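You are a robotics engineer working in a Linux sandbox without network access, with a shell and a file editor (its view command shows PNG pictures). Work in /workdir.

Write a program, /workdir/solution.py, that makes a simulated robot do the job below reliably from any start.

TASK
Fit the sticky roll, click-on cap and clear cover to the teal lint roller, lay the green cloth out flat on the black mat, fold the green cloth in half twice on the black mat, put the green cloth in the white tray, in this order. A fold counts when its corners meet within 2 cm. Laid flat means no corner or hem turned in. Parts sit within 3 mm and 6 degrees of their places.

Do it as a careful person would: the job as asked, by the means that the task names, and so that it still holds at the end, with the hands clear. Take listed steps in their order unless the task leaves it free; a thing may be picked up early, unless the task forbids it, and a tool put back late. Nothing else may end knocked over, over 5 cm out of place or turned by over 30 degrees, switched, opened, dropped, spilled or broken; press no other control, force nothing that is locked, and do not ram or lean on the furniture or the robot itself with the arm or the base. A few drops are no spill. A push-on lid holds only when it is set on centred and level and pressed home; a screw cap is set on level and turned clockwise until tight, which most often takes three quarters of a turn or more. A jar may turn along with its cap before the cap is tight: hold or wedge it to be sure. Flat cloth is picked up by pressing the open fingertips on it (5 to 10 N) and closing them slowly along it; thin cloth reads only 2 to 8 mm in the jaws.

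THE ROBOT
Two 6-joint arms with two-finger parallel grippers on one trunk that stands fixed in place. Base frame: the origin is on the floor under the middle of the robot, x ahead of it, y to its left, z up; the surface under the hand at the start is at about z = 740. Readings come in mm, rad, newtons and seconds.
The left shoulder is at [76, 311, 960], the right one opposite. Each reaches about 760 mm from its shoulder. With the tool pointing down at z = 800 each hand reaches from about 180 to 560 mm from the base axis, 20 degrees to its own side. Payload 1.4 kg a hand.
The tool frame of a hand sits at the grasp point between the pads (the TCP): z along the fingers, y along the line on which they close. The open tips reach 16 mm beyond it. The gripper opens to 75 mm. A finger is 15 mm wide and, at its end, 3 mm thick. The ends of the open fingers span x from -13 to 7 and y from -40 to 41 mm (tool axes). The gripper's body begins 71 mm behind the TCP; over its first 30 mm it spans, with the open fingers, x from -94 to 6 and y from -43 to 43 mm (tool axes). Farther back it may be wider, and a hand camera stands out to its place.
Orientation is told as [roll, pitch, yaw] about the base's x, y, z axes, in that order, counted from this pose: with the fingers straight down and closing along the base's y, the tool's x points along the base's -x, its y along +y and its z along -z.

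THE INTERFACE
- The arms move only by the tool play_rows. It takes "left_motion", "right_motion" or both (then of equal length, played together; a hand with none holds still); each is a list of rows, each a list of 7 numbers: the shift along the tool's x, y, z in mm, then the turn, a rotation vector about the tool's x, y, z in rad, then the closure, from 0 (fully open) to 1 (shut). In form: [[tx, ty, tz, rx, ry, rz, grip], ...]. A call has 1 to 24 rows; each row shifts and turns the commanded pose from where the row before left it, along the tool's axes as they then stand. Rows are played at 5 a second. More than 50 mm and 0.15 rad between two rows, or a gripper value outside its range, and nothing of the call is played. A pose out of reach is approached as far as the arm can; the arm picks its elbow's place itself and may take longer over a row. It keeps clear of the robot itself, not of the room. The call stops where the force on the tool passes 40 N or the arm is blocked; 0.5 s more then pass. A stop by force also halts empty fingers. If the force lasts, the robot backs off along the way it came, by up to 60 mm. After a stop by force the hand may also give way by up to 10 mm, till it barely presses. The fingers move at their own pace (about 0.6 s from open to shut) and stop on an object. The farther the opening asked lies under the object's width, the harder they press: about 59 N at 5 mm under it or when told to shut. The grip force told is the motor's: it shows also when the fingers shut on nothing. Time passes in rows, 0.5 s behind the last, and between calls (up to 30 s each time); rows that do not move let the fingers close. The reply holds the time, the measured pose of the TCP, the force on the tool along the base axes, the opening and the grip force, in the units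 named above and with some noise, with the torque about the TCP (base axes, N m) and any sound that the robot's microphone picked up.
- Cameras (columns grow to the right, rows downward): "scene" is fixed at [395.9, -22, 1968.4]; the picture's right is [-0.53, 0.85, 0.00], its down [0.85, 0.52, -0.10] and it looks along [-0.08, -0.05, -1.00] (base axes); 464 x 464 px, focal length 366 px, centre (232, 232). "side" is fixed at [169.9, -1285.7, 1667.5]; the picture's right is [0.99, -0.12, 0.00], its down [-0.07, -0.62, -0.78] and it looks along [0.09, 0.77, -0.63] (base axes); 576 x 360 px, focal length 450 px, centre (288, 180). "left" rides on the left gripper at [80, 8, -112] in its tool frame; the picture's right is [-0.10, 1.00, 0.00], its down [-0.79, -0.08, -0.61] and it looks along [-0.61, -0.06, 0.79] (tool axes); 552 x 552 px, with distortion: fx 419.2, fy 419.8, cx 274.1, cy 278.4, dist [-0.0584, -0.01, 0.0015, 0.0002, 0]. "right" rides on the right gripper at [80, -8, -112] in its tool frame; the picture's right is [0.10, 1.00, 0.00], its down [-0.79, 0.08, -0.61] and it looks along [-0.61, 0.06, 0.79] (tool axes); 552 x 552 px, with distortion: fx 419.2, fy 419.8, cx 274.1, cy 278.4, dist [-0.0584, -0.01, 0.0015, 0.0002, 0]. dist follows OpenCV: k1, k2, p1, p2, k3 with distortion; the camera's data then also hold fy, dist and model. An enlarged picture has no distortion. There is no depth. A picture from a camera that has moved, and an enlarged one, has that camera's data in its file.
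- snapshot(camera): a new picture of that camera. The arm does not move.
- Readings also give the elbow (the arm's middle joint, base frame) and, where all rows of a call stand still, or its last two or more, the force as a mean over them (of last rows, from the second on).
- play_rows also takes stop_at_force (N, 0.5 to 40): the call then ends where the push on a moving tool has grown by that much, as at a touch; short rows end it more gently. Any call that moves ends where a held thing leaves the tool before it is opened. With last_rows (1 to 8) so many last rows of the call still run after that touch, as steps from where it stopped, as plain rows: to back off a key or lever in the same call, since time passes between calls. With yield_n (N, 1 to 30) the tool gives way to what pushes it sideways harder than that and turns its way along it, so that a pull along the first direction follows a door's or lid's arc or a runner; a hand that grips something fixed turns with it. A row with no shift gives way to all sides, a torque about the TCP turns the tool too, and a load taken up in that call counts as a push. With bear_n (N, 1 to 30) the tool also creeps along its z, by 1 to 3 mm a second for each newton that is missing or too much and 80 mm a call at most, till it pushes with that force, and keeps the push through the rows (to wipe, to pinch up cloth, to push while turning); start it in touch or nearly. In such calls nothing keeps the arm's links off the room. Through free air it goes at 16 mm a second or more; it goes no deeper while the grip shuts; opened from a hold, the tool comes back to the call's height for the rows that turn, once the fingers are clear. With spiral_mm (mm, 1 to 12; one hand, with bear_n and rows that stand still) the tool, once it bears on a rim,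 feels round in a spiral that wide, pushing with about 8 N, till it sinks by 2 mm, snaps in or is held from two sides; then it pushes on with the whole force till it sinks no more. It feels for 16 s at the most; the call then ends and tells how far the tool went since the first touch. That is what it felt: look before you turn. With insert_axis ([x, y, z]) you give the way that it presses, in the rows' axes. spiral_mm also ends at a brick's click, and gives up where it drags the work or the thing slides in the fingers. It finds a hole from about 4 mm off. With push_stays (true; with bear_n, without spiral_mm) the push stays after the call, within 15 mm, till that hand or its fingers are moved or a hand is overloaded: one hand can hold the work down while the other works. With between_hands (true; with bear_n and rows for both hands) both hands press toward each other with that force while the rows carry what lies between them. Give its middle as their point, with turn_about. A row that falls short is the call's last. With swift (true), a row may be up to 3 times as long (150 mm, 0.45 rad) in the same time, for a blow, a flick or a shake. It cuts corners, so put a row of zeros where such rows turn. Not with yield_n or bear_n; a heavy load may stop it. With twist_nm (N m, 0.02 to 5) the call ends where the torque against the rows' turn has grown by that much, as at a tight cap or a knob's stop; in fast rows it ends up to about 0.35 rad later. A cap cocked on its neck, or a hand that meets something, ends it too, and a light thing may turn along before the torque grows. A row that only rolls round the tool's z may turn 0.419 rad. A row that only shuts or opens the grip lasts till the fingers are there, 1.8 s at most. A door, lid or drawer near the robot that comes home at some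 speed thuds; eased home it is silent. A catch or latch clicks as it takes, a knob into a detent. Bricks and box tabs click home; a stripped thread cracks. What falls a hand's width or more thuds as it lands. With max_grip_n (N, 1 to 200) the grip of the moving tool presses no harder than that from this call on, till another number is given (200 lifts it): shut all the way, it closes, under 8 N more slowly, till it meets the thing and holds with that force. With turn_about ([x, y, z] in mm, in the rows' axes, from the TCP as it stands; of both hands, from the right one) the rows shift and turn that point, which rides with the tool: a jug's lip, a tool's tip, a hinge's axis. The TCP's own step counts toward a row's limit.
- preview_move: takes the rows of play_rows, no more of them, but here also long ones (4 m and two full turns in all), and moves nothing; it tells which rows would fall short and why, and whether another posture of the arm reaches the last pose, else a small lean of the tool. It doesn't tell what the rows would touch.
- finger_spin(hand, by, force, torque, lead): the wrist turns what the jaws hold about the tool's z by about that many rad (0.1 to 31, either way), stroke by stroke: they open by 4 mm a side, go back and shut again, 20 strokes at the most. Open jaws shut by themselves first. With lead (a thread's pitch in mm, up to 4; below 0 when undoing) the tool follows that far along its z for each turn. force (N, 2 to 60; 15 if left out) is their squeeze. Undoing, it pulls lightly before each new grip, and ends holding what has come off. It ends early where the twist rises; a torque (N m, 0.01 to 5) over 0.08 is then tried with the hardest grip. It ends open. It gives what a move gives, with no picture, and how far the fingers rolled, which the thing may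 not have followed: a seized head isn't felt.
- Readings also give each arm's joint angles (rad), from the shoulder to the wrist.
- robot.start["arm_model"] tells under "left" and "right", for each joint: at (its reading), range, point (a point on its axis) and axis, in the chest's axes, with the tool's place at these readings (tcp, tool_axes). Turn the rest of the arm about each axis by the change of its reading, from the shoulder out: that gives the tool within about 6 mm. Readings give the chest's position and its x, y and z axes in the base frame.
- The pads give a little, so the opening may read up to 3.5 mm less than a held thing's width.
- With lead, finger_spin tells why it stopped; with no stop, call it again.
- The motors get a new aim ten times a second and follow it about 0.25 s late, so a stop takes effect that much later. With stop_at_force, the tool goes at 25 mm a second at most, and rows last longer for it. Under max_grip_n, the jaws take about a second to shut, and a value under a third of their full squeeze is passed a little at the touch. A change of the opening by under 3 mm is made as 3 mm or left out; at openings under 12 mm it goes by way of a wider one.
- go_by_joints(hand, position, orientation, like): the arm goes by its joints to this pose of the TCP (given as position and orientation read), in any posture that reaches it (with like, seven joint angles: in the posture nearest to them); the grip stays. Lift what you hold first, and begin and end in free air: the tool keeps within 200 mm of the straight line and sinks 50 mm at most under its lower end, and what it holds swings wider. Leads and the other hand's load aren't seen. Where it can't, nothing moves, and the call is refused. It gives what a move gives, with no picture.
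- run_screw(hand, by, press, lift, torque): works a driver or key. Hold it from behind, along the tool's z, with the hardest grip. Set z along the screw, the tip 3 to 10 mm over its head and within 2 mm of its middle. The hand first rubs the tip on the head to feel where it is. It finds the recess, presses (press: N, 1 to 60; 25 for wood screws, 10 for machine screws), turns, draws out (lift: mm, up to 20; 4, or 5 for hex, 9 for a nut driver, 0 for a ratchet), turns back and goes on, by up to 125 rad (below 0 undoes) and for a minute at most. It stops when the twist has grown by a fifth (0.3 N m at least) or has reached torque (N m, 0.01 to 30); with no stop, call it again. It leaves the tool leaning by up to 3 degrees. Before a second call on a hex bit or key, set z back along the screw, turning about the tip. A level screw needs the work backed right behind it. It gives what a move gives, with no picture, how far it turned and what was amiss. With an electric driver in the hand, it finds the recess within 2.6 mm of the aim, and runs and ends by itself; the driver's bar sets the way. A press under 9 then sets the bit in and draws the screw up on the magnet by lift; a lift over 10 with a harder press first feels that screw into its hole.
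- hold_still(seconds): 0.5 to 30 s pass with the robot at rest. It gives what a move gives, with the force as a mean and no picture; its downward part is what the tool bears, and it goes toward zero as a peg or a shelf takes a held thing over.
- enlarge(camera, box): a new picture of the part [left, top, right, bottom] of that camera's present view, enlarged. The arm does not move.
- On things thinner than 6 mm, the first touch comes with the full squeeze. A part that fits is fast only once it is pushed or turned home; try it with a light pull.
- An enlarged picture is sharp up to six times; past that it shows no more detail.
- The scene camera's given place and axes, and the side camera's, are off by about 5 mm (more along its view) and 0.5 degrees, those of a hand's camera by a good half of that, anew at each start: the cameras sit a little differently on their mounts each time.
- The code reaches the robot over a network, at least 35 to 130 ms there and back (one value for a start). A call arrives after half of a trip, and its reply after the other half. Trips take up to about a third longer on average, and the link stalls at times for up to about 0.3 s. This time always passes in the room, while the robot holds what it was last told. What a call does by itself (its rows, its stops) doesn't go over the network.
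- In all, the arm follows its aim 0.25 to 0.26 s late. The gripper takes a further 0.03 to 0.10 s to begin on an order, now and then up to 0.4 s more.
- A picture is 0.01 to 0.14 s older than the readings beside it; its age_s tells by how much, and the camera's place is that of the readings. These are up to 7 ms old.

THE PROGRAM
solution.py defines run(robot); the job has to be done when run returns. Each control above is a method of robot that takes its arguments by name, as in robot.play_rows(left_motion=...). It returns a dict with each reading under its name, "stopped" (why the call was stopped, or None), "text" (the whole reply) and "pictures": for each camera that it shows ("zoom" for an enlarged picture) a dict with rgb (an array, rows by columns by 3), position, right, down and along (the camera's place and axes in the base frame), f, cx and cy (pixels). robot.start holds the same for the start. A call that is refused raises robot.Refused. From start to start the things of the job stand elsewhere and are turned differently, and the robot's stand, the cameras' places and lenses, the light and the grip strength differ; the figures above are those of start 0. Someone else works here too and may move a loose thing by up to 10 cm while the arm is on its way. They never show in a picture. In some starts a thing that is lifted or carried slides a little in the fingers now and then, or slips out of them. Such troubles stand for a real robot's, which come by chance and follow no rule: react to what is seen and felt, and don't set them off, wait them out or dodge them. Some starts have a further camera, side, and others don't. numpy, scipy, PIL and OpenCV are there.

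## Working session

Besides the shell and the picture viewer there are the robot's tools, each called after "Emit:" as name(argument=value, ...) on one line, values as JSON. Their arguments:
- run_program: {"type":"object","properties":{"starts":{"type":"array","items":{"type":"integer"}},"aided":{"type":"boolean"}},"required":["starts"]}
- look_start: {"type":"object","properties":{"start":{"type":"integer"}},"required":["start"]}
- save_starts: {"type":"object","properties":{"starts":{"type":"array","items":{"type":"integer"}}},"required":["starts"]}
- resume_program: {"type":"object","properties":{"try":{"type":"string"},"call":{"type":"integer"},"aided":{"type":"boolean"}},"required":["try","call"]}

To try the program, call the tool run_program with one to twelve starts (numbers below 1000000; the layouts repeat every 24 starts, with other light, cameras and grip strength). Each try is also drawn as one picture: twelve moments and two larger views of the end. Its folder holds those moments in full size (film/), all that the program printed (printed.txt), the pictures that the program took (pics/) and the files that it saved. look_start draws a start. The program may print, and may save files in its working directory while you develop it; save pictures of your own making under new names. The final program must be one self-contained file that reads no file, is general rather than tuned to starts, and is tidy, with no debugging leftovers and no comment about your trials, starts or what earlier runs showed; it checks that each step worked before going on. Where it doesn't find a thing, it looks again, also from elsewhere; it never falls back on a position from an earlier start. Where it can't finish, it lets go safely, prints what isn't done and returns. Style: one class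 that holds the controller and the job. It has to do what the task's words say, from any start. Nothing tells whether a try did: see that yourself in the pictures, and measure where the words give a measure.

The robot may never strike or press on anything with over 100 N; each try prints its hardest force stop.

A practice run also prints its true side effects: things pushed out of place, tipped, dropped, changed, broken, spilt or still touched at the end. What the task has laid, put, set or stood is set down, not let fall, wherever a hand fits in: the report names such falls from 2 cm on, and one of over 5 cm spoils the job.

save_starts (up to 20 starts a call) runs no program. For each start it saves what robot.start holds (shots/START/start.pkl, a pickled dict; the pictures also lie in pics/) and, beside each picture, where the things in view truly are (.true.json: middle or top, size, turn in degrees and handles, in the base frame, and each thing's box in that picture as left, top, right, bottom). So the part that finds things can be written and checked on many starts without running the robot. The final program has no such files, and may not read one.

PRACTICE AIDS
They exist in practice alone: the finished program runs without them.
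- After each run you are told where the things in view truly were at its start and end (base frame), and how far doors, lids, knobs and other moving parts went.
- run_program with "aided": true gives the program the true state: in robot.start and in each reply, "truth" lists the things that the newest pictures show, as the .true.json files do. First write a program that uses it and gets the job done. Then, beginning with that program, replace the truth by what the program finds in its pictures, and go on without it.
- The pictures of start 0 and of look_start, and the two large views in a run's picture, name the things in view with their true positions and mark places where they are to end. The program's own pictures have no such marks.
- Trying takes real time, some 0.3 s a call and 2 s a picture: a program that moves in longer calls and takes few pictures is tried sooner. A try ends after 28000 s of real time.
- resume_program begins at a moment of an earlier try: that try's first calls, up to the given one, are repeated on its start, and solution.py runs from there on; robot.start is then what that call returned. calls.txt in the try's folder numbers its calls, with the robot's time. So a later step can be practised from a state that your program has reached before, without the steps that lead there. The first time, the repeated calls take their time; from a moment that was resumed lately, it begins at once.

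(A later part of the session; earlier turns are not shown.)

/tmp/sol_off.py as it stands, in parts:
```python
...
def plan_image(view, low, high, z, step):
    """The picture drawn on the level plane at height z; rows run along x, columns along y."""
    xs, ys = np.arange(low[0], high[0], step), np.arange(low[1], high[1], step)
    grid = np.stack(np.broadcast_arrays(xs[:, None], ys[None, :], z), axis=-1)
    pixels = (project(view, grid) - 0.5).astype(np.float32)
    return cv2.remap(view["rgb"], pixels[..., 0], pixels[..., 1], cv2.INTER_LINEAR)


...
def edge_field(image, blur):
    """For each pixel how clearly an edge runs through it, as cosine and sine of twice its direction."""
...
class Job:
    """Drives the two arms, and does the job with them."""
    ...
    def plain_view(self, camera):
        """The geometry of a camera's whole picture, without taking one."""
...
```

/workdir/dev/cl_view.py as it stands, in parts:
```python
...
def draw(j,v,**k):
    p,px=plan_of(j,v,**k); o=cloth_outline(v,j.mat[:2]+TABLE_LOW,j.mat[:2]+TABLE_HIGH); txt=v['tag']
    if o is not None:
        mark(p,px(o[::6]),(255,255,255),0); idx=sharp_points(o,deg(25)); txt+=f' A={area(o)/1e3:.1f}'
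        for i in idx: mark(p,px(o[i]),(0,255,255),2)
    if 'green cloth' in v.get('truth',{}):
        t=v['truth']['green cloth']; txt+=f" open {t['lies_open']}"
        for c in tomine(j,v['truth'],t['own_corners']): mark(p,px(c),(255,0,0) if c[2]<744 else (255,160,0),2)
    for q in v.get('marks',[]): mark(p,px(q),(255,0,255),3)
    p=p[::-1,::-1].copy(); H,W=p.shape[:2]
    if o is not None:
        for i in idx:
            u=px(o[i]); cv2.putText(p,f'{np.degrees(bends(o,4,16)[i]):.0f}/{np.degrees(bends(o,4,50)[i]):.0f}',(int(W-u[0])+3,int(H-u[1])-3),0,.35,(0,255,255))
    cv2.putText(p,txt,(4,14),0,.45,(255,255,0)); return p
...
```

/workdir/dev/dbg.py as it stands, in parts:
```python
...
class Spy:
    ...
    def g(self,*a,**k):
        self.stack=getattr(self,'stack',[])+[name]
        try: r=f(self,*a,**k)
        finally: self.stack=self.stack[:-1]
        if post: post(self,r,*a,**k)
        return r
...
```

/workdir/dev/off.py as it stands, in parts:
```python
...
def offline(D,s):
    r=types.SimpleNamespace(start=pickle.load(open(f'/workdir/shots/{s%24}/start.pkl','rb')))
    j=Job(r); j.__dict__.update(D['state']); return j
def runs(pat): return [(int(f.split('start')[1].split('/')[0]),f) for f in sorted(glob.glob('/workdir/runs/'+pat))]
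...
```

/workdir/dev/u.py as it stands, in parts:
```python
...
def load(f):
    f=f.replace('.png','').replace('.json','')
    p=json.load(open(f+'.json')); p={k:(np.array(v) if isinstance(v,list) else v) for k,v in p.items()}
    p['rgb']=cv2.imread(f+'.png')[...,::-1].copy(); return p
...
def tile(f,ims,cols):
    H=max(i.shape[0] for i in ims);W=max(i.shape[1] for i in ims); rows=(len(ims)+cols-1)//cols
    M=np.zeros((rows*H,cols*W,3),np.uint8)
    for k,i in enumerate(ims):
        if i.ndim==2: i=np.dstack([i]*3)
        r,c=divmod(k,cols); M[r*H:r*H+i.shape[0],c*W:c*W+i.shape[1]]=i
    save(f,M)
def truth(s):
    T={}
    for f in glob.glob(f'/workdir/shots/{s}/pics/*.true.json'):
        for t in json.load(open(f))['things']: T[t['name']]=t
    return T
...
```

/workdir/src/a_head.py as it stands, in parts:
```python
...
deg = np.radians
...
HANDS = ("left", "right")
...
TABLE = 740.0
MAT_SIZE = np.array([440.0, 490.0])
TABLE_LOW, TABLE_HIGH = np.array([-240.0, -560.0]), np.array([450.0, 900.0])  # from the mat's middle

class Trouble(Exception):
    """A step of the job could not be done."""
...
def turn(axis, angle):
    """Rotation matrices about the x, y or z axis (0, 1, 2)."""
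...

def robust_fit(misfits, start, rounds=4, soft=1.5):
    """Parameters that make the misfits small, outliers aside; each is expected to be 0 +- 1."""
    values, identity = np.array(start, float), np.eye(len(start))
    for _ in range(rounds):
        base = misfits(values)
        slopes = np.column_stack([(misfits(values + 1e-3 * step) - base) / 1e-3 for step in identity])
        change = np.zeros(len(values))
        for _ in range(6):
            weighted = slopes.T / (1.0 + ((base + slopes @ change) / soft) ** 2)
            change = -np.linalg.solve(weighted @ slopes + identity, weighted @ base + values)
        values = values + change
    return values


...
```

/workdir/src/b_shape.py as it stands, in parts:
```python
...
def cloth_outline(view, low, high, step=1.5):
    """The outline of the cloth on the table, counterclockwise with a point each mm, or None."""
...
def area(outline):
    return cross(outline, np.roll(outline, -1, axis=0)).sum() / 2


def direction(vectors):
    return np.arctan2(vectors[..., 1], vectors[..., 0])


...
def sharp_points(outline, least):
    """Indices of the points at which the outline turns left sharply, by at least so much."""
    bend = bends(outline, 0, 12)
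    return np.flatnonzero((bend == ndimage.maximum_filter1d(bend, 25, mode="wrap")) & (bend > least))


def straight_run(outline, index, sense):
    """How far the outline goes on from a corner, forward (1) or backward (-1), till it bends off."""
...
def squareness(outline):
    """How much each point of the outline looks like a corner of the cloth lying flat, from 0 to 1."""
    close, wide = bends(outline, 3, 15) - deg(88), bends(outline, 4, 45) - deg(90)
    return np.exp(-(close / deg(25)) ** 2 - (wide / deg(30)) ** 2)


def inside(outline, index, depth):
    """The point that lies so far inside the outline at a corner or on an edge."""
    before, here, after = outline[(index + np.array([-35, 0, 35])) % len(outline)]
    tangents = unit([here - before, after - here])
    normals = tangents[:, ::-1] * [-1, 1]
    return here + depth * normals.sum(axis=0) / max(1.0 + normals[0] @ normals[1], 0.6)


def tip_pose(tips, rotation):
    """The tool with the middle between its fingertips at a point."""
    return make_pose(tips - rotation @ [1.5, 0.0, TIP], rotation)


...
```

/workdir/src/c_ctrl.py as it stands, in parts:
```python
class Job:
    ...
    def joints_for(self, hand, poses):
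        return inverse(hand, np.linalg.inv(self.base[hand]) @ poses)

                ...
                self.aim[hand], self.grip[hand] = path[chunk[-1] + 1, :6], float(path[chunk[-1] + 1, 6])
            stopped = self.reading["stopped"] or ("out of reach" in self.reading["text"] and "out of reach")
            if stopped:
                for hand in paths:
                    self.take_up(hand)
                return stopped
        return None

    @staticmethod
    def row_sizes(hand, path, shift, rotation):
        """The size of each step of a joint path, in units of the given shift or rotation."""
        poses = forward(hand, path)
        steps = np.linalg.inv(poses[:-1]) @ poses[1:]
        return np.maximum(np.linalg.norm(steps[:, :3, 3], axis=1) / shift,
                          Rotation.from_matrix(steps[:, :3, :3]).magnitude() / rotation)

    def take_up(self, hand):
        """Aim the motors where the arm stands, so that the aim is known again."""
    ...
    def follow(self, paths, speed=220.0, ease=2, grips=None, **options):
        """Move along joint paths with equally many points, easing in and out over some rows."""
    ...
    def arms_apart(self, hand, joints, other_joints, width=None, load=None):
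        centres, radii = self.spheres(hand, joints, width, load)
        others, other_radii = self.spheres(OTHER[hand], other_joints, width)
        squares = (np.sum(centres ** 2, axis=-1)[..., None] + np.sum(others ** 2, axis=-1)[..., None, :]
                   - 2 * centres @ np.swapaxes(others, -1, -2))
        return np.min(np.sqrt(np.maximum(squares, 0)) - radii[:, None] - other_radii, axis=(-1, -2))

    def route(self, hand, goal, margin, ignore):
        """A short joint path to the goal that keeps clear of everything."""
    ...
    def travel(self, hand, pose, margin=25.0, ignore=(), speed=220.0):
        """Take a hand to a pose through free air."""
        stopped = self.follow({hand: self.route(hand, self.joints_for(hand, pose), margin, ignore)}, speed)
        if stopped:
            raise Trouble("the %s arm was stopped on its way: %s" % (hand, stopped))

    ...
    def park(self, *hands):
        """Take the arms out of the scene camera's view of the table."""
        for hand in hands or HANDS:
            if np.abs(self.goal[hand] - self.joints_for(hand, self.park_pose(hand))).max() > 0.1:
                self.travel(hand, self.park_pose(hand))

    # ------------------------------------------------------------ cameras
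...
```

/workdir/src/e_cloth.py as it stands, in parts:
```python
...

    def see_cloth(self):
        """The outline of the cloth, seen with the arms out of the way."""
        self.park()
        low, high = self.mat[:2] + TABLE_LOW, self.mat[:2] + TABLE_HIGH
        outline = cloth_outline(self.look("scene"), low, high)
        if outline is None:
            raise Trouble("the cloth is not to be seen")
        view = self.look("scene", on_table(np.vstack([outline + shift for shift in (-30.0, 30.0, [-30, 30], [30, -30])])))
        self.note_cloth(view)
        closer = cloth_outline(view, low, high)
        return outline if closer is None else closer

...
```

View /workdir/dev/t.png

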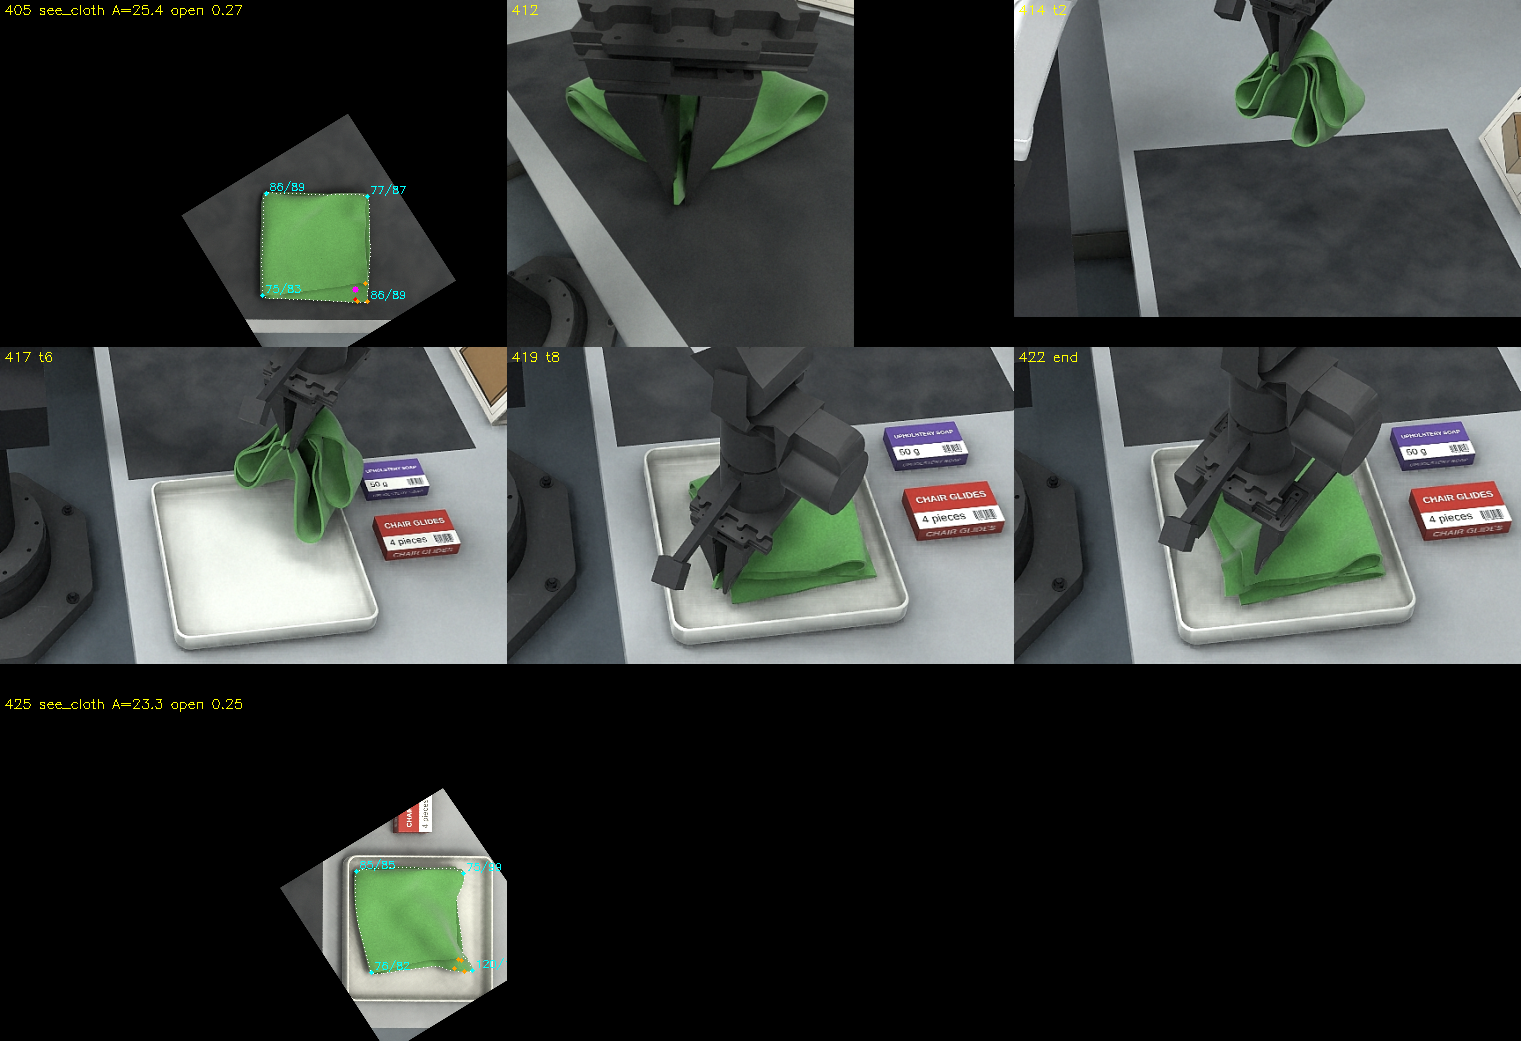

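```bash
cd /workdir && cat dev/off.py dev/u.py | head -70; ls shots | tr '\n' ' '; python3 - <<'EOF'
import json,glob
for s in range(24):
    T={t['name']:t for t in json.load(open(f'shots/{s}/pics/000_scene.true.json'))['things']}
    if s==0: print([k for k in T]); print(T.get('white tray'),T.get('cloth tray'))
    m=T['black mat']['top']; t=T.get('cloth tray'); c=T.get('green cloth')
    print(s,m[:2],t and (t['top'][:2],t['yaw']),c and [round(a-b) for a,b in zip(c['centre'][:2],m)],end=' | ')
EOF
```

```text
import sys,glob,pickle,types,time
from u import tile,save
src=''.join(open(f).read() for f in sorted(glob.glob('/workdir/src/[a-y]_*.py')))
open('/tmp/sol_off.py','w').write(src); exec(compile(src,'/tmp/sol_off.py','exec'))
np.set_printoptions(precision=2,suppress=True,linewidth=200)
def offline(D,s):
    r=types.SimpleNamespace(start=pickle.load(open(f'/workdir/shots/{s%24}/start.pkl','rb')))
    j=Job(r); j.__dict__.update(D['state']); return j
def runs(pat): return [(int(f.split('start')[1].split('/')[0]),f) for f in sorted(glob.glob('/workdir/runs/'+pat))]
def mark(im,px,c,r=1,k=1):
    for q in np.reshape(px,(-1,2)):
        if np.isfinite(q).all() and abs(q).max()<5000: cv2.circle(im,(int(q[0]*k),int(q[1]*k)),r,c,-1)
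NAMES={'roller':'teal lint roller','roll':'sticky roll','cap':'click-on cap','cover':'clear cover'}
def tomine(j,T,p):
    m=np.array(T['black mat']['top']); return (np.array(p)-m)@turn(2,j.mat[2]).T+[j.mat[0],j.mat[1],740]
def overlay(v,items,k=1,gain=1.4):
    im=cv2.resize(np.clip(v['rgb']*gain,0,255).astype(np.uint8),None,fx=k,fy=k)
    for g,p,*b in items: mark(im,project(v,transform(p,seen_outline(v,g,p,*b)[0])),(255,0,0),1,k)
    return im if v['camera']=='scene' else im[::-1,::-1].copy()
import json, numpy as np, cv2, glob
np.set_printoptions(precision=2,suppress=True,linewidth=170)
def load(f):
    f=f.replace('.png','').replace('.json','')
    p=json.load(open(f+'.json')); p={k:(np.array(v) if isinstance(v,list) else v) for k,v in p.items()}
    p['rgb']=cv2.imread(f+'.png')[...,::-1].copy(); return p
def proj(p,X):
    X=np.asarray(X,float)-p['position']
    z=X@p['along']; x=X@p['right']/z; y=X@p['down']/z
    if 'dist' in p:
        k1,k2,p1,p2,k3=p['dist']; r2=x*x+y*y; d=1+k1*r2+k2*r2*r2
        x,y=x*d+2*p1*x*y+p2*(r2+2*x*x),y*d+p1*(r2+2*y*y)+2*p2*x*y
    return np.stack([p['cx']+p['f']*x,p['cy']+p.get('fy',p['f'])*y],-1)
def dots(im,uv,c=(255,0,0)):
    for u,v in uv:
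        if 0<=u<im.shape[1] and 0<=v<im.shape[0]: im[int(v),int(u)]=c
def save(f,im): cv2.imwrite(f,np.ascontiguousarray(im[...,::-1]))
def tile(f,ims,cols):
    H=max(i.shape[0] for i in ims);W=max(i.shape[1] for i in ims); rows=(len(ims)+cols-1)//cols
    M=np.zeros((rows*H,cols*W,3),np.uint8)
    for k,i in enumerate(ims):
        if i.ndim==2: i=np.dstack([i]*3)
        r,c=divmod(k,cols); M[r*H:r*H+i.shape[0],c*W:c*W+i.shape[1]]=i
    save(f,M)
def truth(s):
    T={}
    for f in glob.glob(f'/workdir/shots/{s}/pics/*.true.json'):
        for t in json.load(open(f))['things']: T[t['name']]=t
    return T
def rect(c,sx,sy,z,n=300):
    t=np.linspace(-1,1,n); o=np.ones(n)
    P=np.vstack([np.c_[t,o],np.c_[t,-o],np.c_[o,t],np.c_[-o,t]])*[sx/2,sy/2]+c[:2]
    return np.c_[P,np.full(len(P),z)]
def circ(c,r,z,n=120):
    a=np.linspace(0,2*np.pi,n); return np.c_[c[0]+r*np.cos(a),c[1]+r*np.sin(a),np.full(n,z)]
0 1 10 11 12 13 14 15 16 17 18 19 2 20 21 22 23 3 4 5 6 7 8 9 ['teal lint roller', 'sticky roll', 'clear cover', 'click-on cap', 'green cloth', 'black mat', 'cloth tray']
None {'name': 'cloth tray', 'top': [385.0, -585.0, 744.0], 'size': [209.0, 209.0], 'yaw': -90.0}
0 [475.0, -205.0] ([385.0, -585.0], -90.0) [-146, 372] | 1 [475.0, -55.0] ([385.0, -435.0], -90.0) [-130, 380] | 2 [475.0, -105.0] ([385.0, -485.0], -90.0) [-129, 351] | 3 [475.0, -55.0] ([385.0, -435.0], -90.0) [-139, 400] | 4 [475.0, -155.0] ([385.0, -535.0], -90.0) [-140, 389] | 5 [425.0, -205.0] ([335.0, -585.0], -90.0) [-117, 307] | 6 [475.0, -55.0] ([385.0, -435.0], -90.0) [-143, 390] | 7 [425.0, -105.0] ([335.0, -485.0], -90.0) [-127, 428] | 8 [425.0, -205.0] ([335.0, -585.0], -90.0) [-132, 401] | 9 [525.0, -55.0] ([435.0, -435.0], -90.0) [-138, 397] | 10 [425.0, -105.0] ([335.0, -485.0], -90.0) [-127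, 401] | 11 [425.0, -105.0] ([335.0, -485.0], -90.0) [-136, 394] | 12 [425.0, -5.0] ([335.0, -385.0], -90.0) [-124, 429] | 13 [475.0, -55.0] ([385.0, -435.0], -90.0) [-126, 402] | 14 [475.0, -155.0] ([385.0, -535.0], -90.0) [-133, 361] | 15 [425.0, -105.0] ([335.0, -485.0], -90.0) [-134, 420] | 16 [475.0, -155.0] ([385.0, -535.0], -90.0) [-137, 396] | 17 [425.0, -105.0] ([335.0, -485.0], -90.0) [-135, 411] | 18 [475.0, -55.0] ([385.0, -435.0], -90.0) [-128, 360] | 19 [425.0, -5.0] ([335.0, -385.0], -90.0) [-124, 425] | 20 [475.0, -105.0] ([385.0, -485.0], -90.0) [-103, 409] | 21 [475.0, -205.0] ([385.0, -585.0], -90.0) [-130, 325] | 22 [475.0, -5.0] ([385.0, -385.0], -90.0) [-108, 441] | 23 [525.0, -155.0] ([435.0, -535.0], -90.0) [-148, 395] | 
```

```bash
cd /workdir && cat > dev/x.py <<'EOF'
from off import *
from u import truth
ims=[]
for s in range(24):
    st=pickle.load(open(f'/workdir/shots/{s}/start.pkl','rb')); j=Job(types.SimpleNamespace(start=st)); v=j.plain_view('scene'); T=truth(s); m=np.array(T['black mat']['top'][:2])
    p=plan_image(v,m+[-260,-620],m+[200,-180],765,2.0)[::-1,::-1].copy(); cv2.putText(p,str(s),(4,14),0,.45,(255,255,0)); ims.append(p)
tile('dev/t.png',ims,6)
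EOF
python3 dev/x.py
```

```text
(no output)
```

View /workdir/dev/t.png

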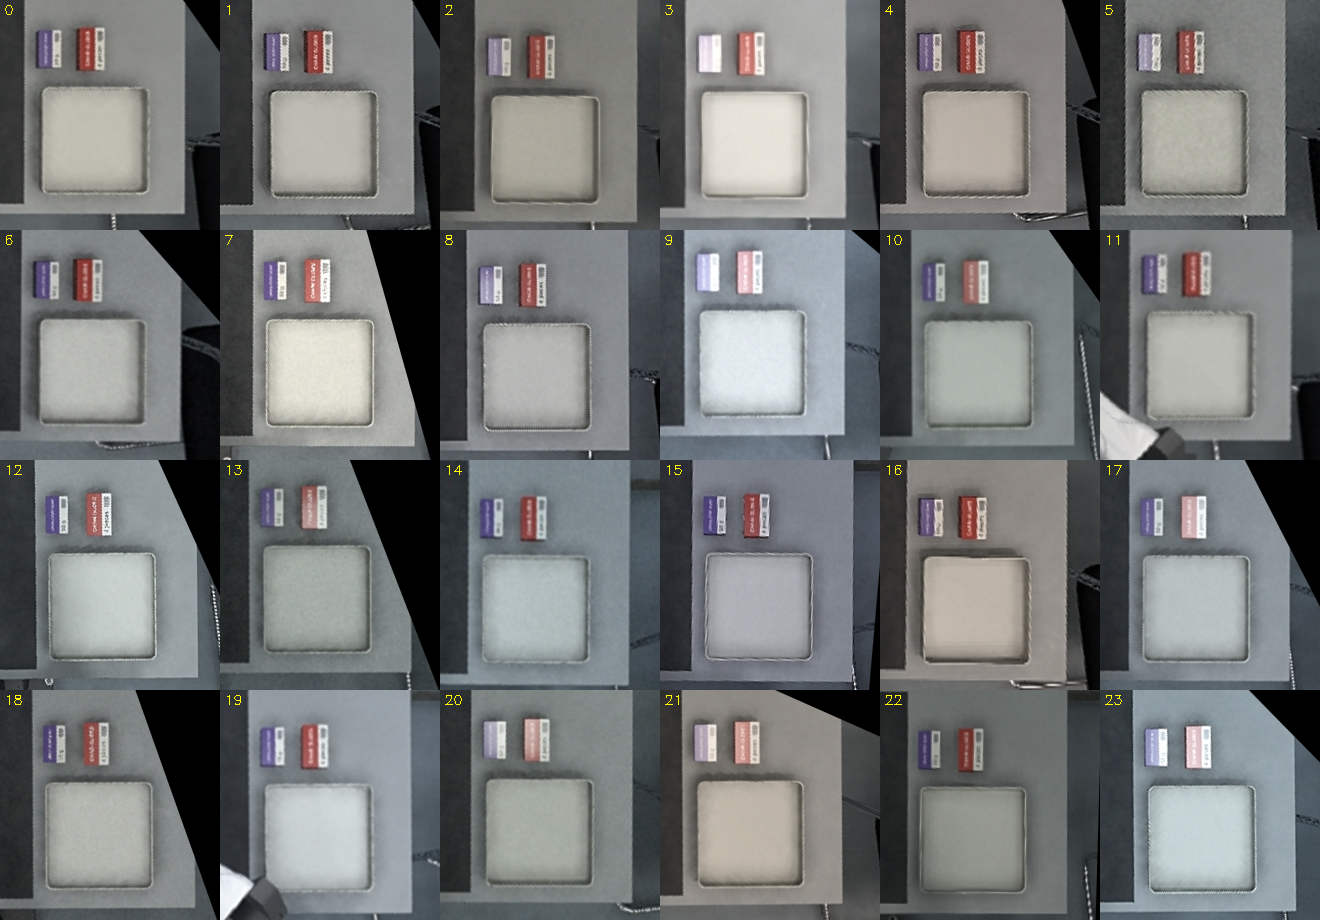

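```bash
cd /workdir && cp src/e_cloth.py dev/old_e_cloth.py && python3 - <<'EOF'
import re
p='src/a_head.py'; s=open(p).read()
s=s.replace('''TABLE_LOW, TABLE_HIGH''','''CLOTH_SIDE = 315.0
INSET = 14.0  # how far inside its edges the cloth is pinched
TRAY_SIDE, TRAY_FLOOR, TRAY_RIM = 212.0, 4.0, 25.0
TABLE_LOW, TABLE_HIGH''',1)
s=s.replace('''def robust_fit(''','''def resampled(path, count):
    """A path with so many points, spread evenly over those that it has."""
    places = np.linspace(0, len(path) - 1, count)
    return np.column_stack([np.interp(places, np.arange(len(path)), column) for column in np.transpose(path)])


def robust_fit(''',1)
open(p,'w').write(s)

p='src/c_ctrl.py'; s=open(p).read()
s=s.replace('''    @staticmethod
    def park_pose(hand):''','''    def travel_together(self, poses, margin=25.0):
        """Take the hands to their poses: both at once where they stay apart, else one after the other."""
        if len(poses) == 2:
            paths = {hand: resampled(self.route(hand, self.joints_for(hand, pose), margin, ("arm",)), 50)
                     for hand, pose in poses.items()}
            apart = self.arms_apart("left", paths["left"], paths["right"])
            if apart.min() > min(margin + 15.0, apart[0] - 2.0, apart[-1] - 2.0):
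                if self.follow(paths):
                    raise Trouble("the arms were stopped on their way")
                return
        for hand, pose in poses.items():
            self.travel(hand, pose, margin)

    @staticmethod
    def park_pose(hand):''',1)
s=s.replace('''        for hand in hands or HANDS:
            if np.abs(self.goal[hand] - self.joints_for(hand, self.park_pose(hand))).max() > 0.1:
                self.travel(hand, self.park_pose(hand))
''','''        self.travel_together({hand: self.park_pose(hand) for hand in hands or HANDS
                              if np.abs(self.goal[hand] - self.joints_for(hand, self.park_pose(hand))).max() > 0.1})
''',1)
open(p,'w').write(s)

p='src/b_shape.py'; s=open(p).read()
s=s.replace('''def tip_pose(''','''def edge_grips(outline):
    """Pairs of points on straight stretches that begin at a square corner, as (merit, first, second).

    The points go counterclockwise. Two corners that lie a side of the cloth apart have a merit over 1.
    """
    square, sharp, grips = squareness(outline), sharp_points(outline, deg(45)), []
    for first, second in itertools.permutations(sharp, 2):
        chord = np.linalg.norm(outline[second] - outline[first])
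        if abs(chord - CLOTH_SIDE) < 22.0 and (second - first) % len(outline) < 1.06 * chord:
            merit = 2.0 * np.sqrt(square[first] * square[second]) * np.exp(-((chord - CLOTH_SIDE) / 25.0) ** 2)
            grips.append((merit, inside(outline, first, INSET), inside(outline, second, INSET)))
    for corner, sense in itertools.product(sharp, (1, -1)):
        run = min(straight_run(outline, corner, sense), 280)
        if run > 135:
            points = [inside(outline, corner, INSET), inside(outline, corner + sense * (run - 36), INSET)]
            grips.append((square[corner] * run / 320, *points[::sense]))
    return grips


def quadrangle(outline, eye, heights=(0.0, 0.0, 0.0, 0.0)):
    """The corners (near left, near right, far right, far left) of four straight sides fitted to an outline.

    `heights` tells how high over the table the near, right, far and left side are seen.
    Also returns by how much the outline strays from the sides or misses a corner.
    """
    box = cv2.boxPoints(cv2.minAreaRect(outline.astype(np.float32))).astype(float)
    box = box[np.argsort((direction(box - box.mean(axis=0)) - np.pi / 2) % (2 * np.pi))]
    ends = [np.argmax(outline @ (corner - box.mean(axis=0))) for corner in box]
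    middles, normals, lowered, stray = [], [], [], 0.0
    for start, end, height in zip(ends, np.roll(ends, -1), heights):
        side = outline[(start + np.arange((end - start) % len(outline) + 1)) % len(outline)]
        side = side + (eye[:2] - side) * height / (eye[2] - TABLE)
        inner = side[len(side) // 20:len(side) - len(side) // 20]
        middles.append(inner.mean(axis=0))
        normals.append(np.linalg.eigh((inner - middles[-1]).T @ (inner - middles[-1]))[1][:, 0])
        stray = max(stray, np.abs((inner - middles[-1]) @ normals[-1]).max())
        lowered.append(side)
    offsets, lowered = np.sum(np.multiply(middles, normals), axis=1), np.vstack(lowered)
    corners = np.array([np.linalg.lstsq([normals[i - 1], normals[i]], offsets[[i - 1, i]], rcond=None)[0] for i in range(4)])
    return corners, max(stray, np.linalg.norm(lowered[:, None] - corners, axis=2).min(axis=0).max())


def side_lengths(corners):
    return np.linalg.norm(np.roll(corners, -1, axis=0) - corners, axis=1)


def find_tray(view, low, high, step=2.0):
    """Place and turn (x, y, yaw) of the tray's square rim, or None."""
    field = edge_field(plan_image(view, low, high, TABLE + TRAY_RIM, step), 1.0)
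    grid, best = np.moveaxis(np.mgrid[-76:77, -76:77] * step, 0, -1), (0.3, None)
    for yaw in deg(np.arange(-45, 45, 3)):
        scores = []
        for facing in yaw + np.arange(4) * np.pi / 2:
            across, along = np.moveaxis(grid @ turn(2, facing)[:2, :2], -1, 0)
            rim = np.exp(-((across - TRAY_SIDE / 2) / 4.0) ** 2) * (np.abs(along) < 0.42 * TRAY_SIDE)
            aligned = field @ np.float32([-np.cos(2 * facing), np.sin(2 * facing)])
            scores.append(cv2.filter2D(aligned, -1, rim / rim.sum(), borderType=cv2.BORDER_CONSTANT))
        score = (np.mean(scores, axis=0) + np.min(scores, axis=0)) / 2
        if score.max() > best[0]:
            best = score.max(), np.append(low + step * np.array(np.unravel_index(score.argmax(), score.shape)), yaw)
    return best[1]


def fold_arc(start, end, rise, last_height):
    """The way of the fingertips that turn a half of the cloth over from one point to another."""
    shares = np.array([0.0, 0.0, 0.3, 0.55, 0.85, 1.0])
    heights = np.array([0.0, 0.0, 0.33, 0.38, 0.2, 0.0]) * rise * np.linalg.norm(end - start)
    return np.column_stack([start + np.outer(shares, end - start), TABLE + heights + [2, 20, 2, 2, 2, last_height]])


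def tip_pose(''',1)
open(p,'w').write(s)
EOF
cat > dev/x.py <<'EOF'
from off import *
from u import truth
for s in range(24):
    st=pickle.load(open(f'/workdir/shots/{s}/start.pkl','rb')); j=Job(types.SimpleNamespace(start=st)); v=j.plain_view('scene'); T=truth(s); m=np.array(T['black mat']['top'][:2])
    t=time.time(); r=find_tray(v,m+TABLE_LOW,m+TABLE_HIGH); print(s,None if r is None else (r[:2]-m-[-90,-380],round(np.degrees(r[2]))),round(time.time()-t,1),end=' | ')
print()
for s,f in runs('02[1-7]*/data.pkl'):
    D=pickle.load(open(f,'rb')); j=offline(D,s)
    for v in D['v']:
        if v['camera']=='scene' and 'see_cloth' in v['tag']:
            v.setdefault('cast',np.zeros(2)); o=cloth_outline(v,j.mat[:2]+TABLE_LOW,j.mat[:2]+TABLE_HIGH); c,m=quadrangle(o,v['pose'][:3,3]); t=v['truth']['green cloth']
            print(f[14:17],v['tag'],round(area(o)/1e3,1),t['lies_open'],side_lengths(c).round(),round(m,1),np.round(sorted([g[0] for g in edge_grips(o)])[::-1][:5],2))
EOF
python3 dev/x.py
```

```text
0 (array([12., 12.]), 0) 9.7 | 1 (array([ 2., -8.]), 0) 12.5 | 2 (array([ -8., -10.]), 0) 12.3 | 3 (array([ 0., 12.]), 0) 11.4 | 4 (array([18., 20.]), 0) 9.7 | 5 (array([ 4., 12.]), 0) 10.0 | 6 (array([22., 32.]), 0) 11.8 | 7 (array([4., 2.]), 0) 9.7 | 8 (array([-4., 20.]), 0) 9.9 | 9 (array([24., 16.]), 0) 9.6 | 10 (array([ 0., 16.]), 0) 9.4 | 11 (array([14., 10.]), 0) 9.5 | 12 (array([0., 6.]), 0) 10.0 | 13 (array([14.,  6.]), 0) 9.7 | 14 (array([-14.,   8.]), 0) 11.2 | 15 (array([ 0., 12.]), 0) 12.3 | 16 (array([-10.,  14.]), 0) 12.9 | 17 (array([-8.,  8.]), 0) 11.1 | 18 (array([10., 14.]), 0) 12.0 | 19 (array([-2.,  8.]), 3) 12.1 | 20 (array([6., 2.]), 0) 12.1 | 21 (array([16., 32.]), 0) 12.7 | 22 (array([-6., 20.]), -3) 12.1 | 23 (array([-8., -4.]), 0) 13.0 | 
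021 265 see_cloth 73.4 0.75 [318. 174. 318. 307.] 8.9 [1.91 0.87 0.87 0.83 0.81]
021 282 see_cloth 84.1 0.85 [309. 273. 318. 264.] 3.5 [1.91 1.85 0.87 0.87 0.86]
021 298 see_cloth 83.9 0.84 [311. 271. 317. 264.] 5.0 [1.85 1.31 0.84 0.83 0.8 ]
022 300 see_cloth 83.9 0.84 [311. 271. 317. 264.] 5.0 [1.92 1.34 0.87 0.86 0.82]
022 320 see_cloth 88.7 0.89 [312. 281. 318. 283.] 3.9 [1.91 1.67 0.87 0.86 0.85]
023 322 see_cloth 88.7 0.89 [312. 281. 318. 283.] 4.0 [1.92 1.67 0.86 0.85 0.85]
023 354 see_cloth 99.0 1.0 [310. 317. 318. 314.] 6.3 [1.87 1.84 1.81 1.76 0.84]
023 372 see_cloth 53.1 0.53 [313. 161. 322. 173.] 8.1 [1.92 1.75 0.85 0.84 0.83]
024 356 see_cloth 99.0 1.0 [310. 317. 318. 314.] 6.3 [1.87 1.85 1.82 1.8  0.84]
024 383 see_cloth 49.3 0.5 [314. 151. 320. 160.] 7.6 [1.93 1.5  0.87 0.82 0.77]
025 385 see_cloth 49.3 0.5 [314. 151. 320. 160.] 7.2 [1.94 1.51 0.87 0.83 0.76]
025 403 see_cloth 25.4 0.27 [161. 162. 160. 157.] 4.5 [0.47 0.46 0.46 0.45 0.36]
025 420 see_cloth 33.2 0.34 [232. 201. 304.  74.] 48.2 [0.34 0.09]
026 405 see_cloth 25.4 0.27 [160. 162. 160. 157.] 4.3 [0.47 0.47 0.46 0.45 0.37]
026 423 see_cloth 32.9 0.34 [238. 140. 163. 231.] 42.0 [0.43 0.37 0.36 0.1 ]
027 405 see_cloth 25.4 0.27 [161. 162. 160. 157.] 4.4 [0.48 0.47 0.45 0.45 0.37]
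027 425 see_cloth 23.3 0.25 [144. 151. 160. 157.] 10.4 [0.44 0.44 0.33 0.32 0.04]
```

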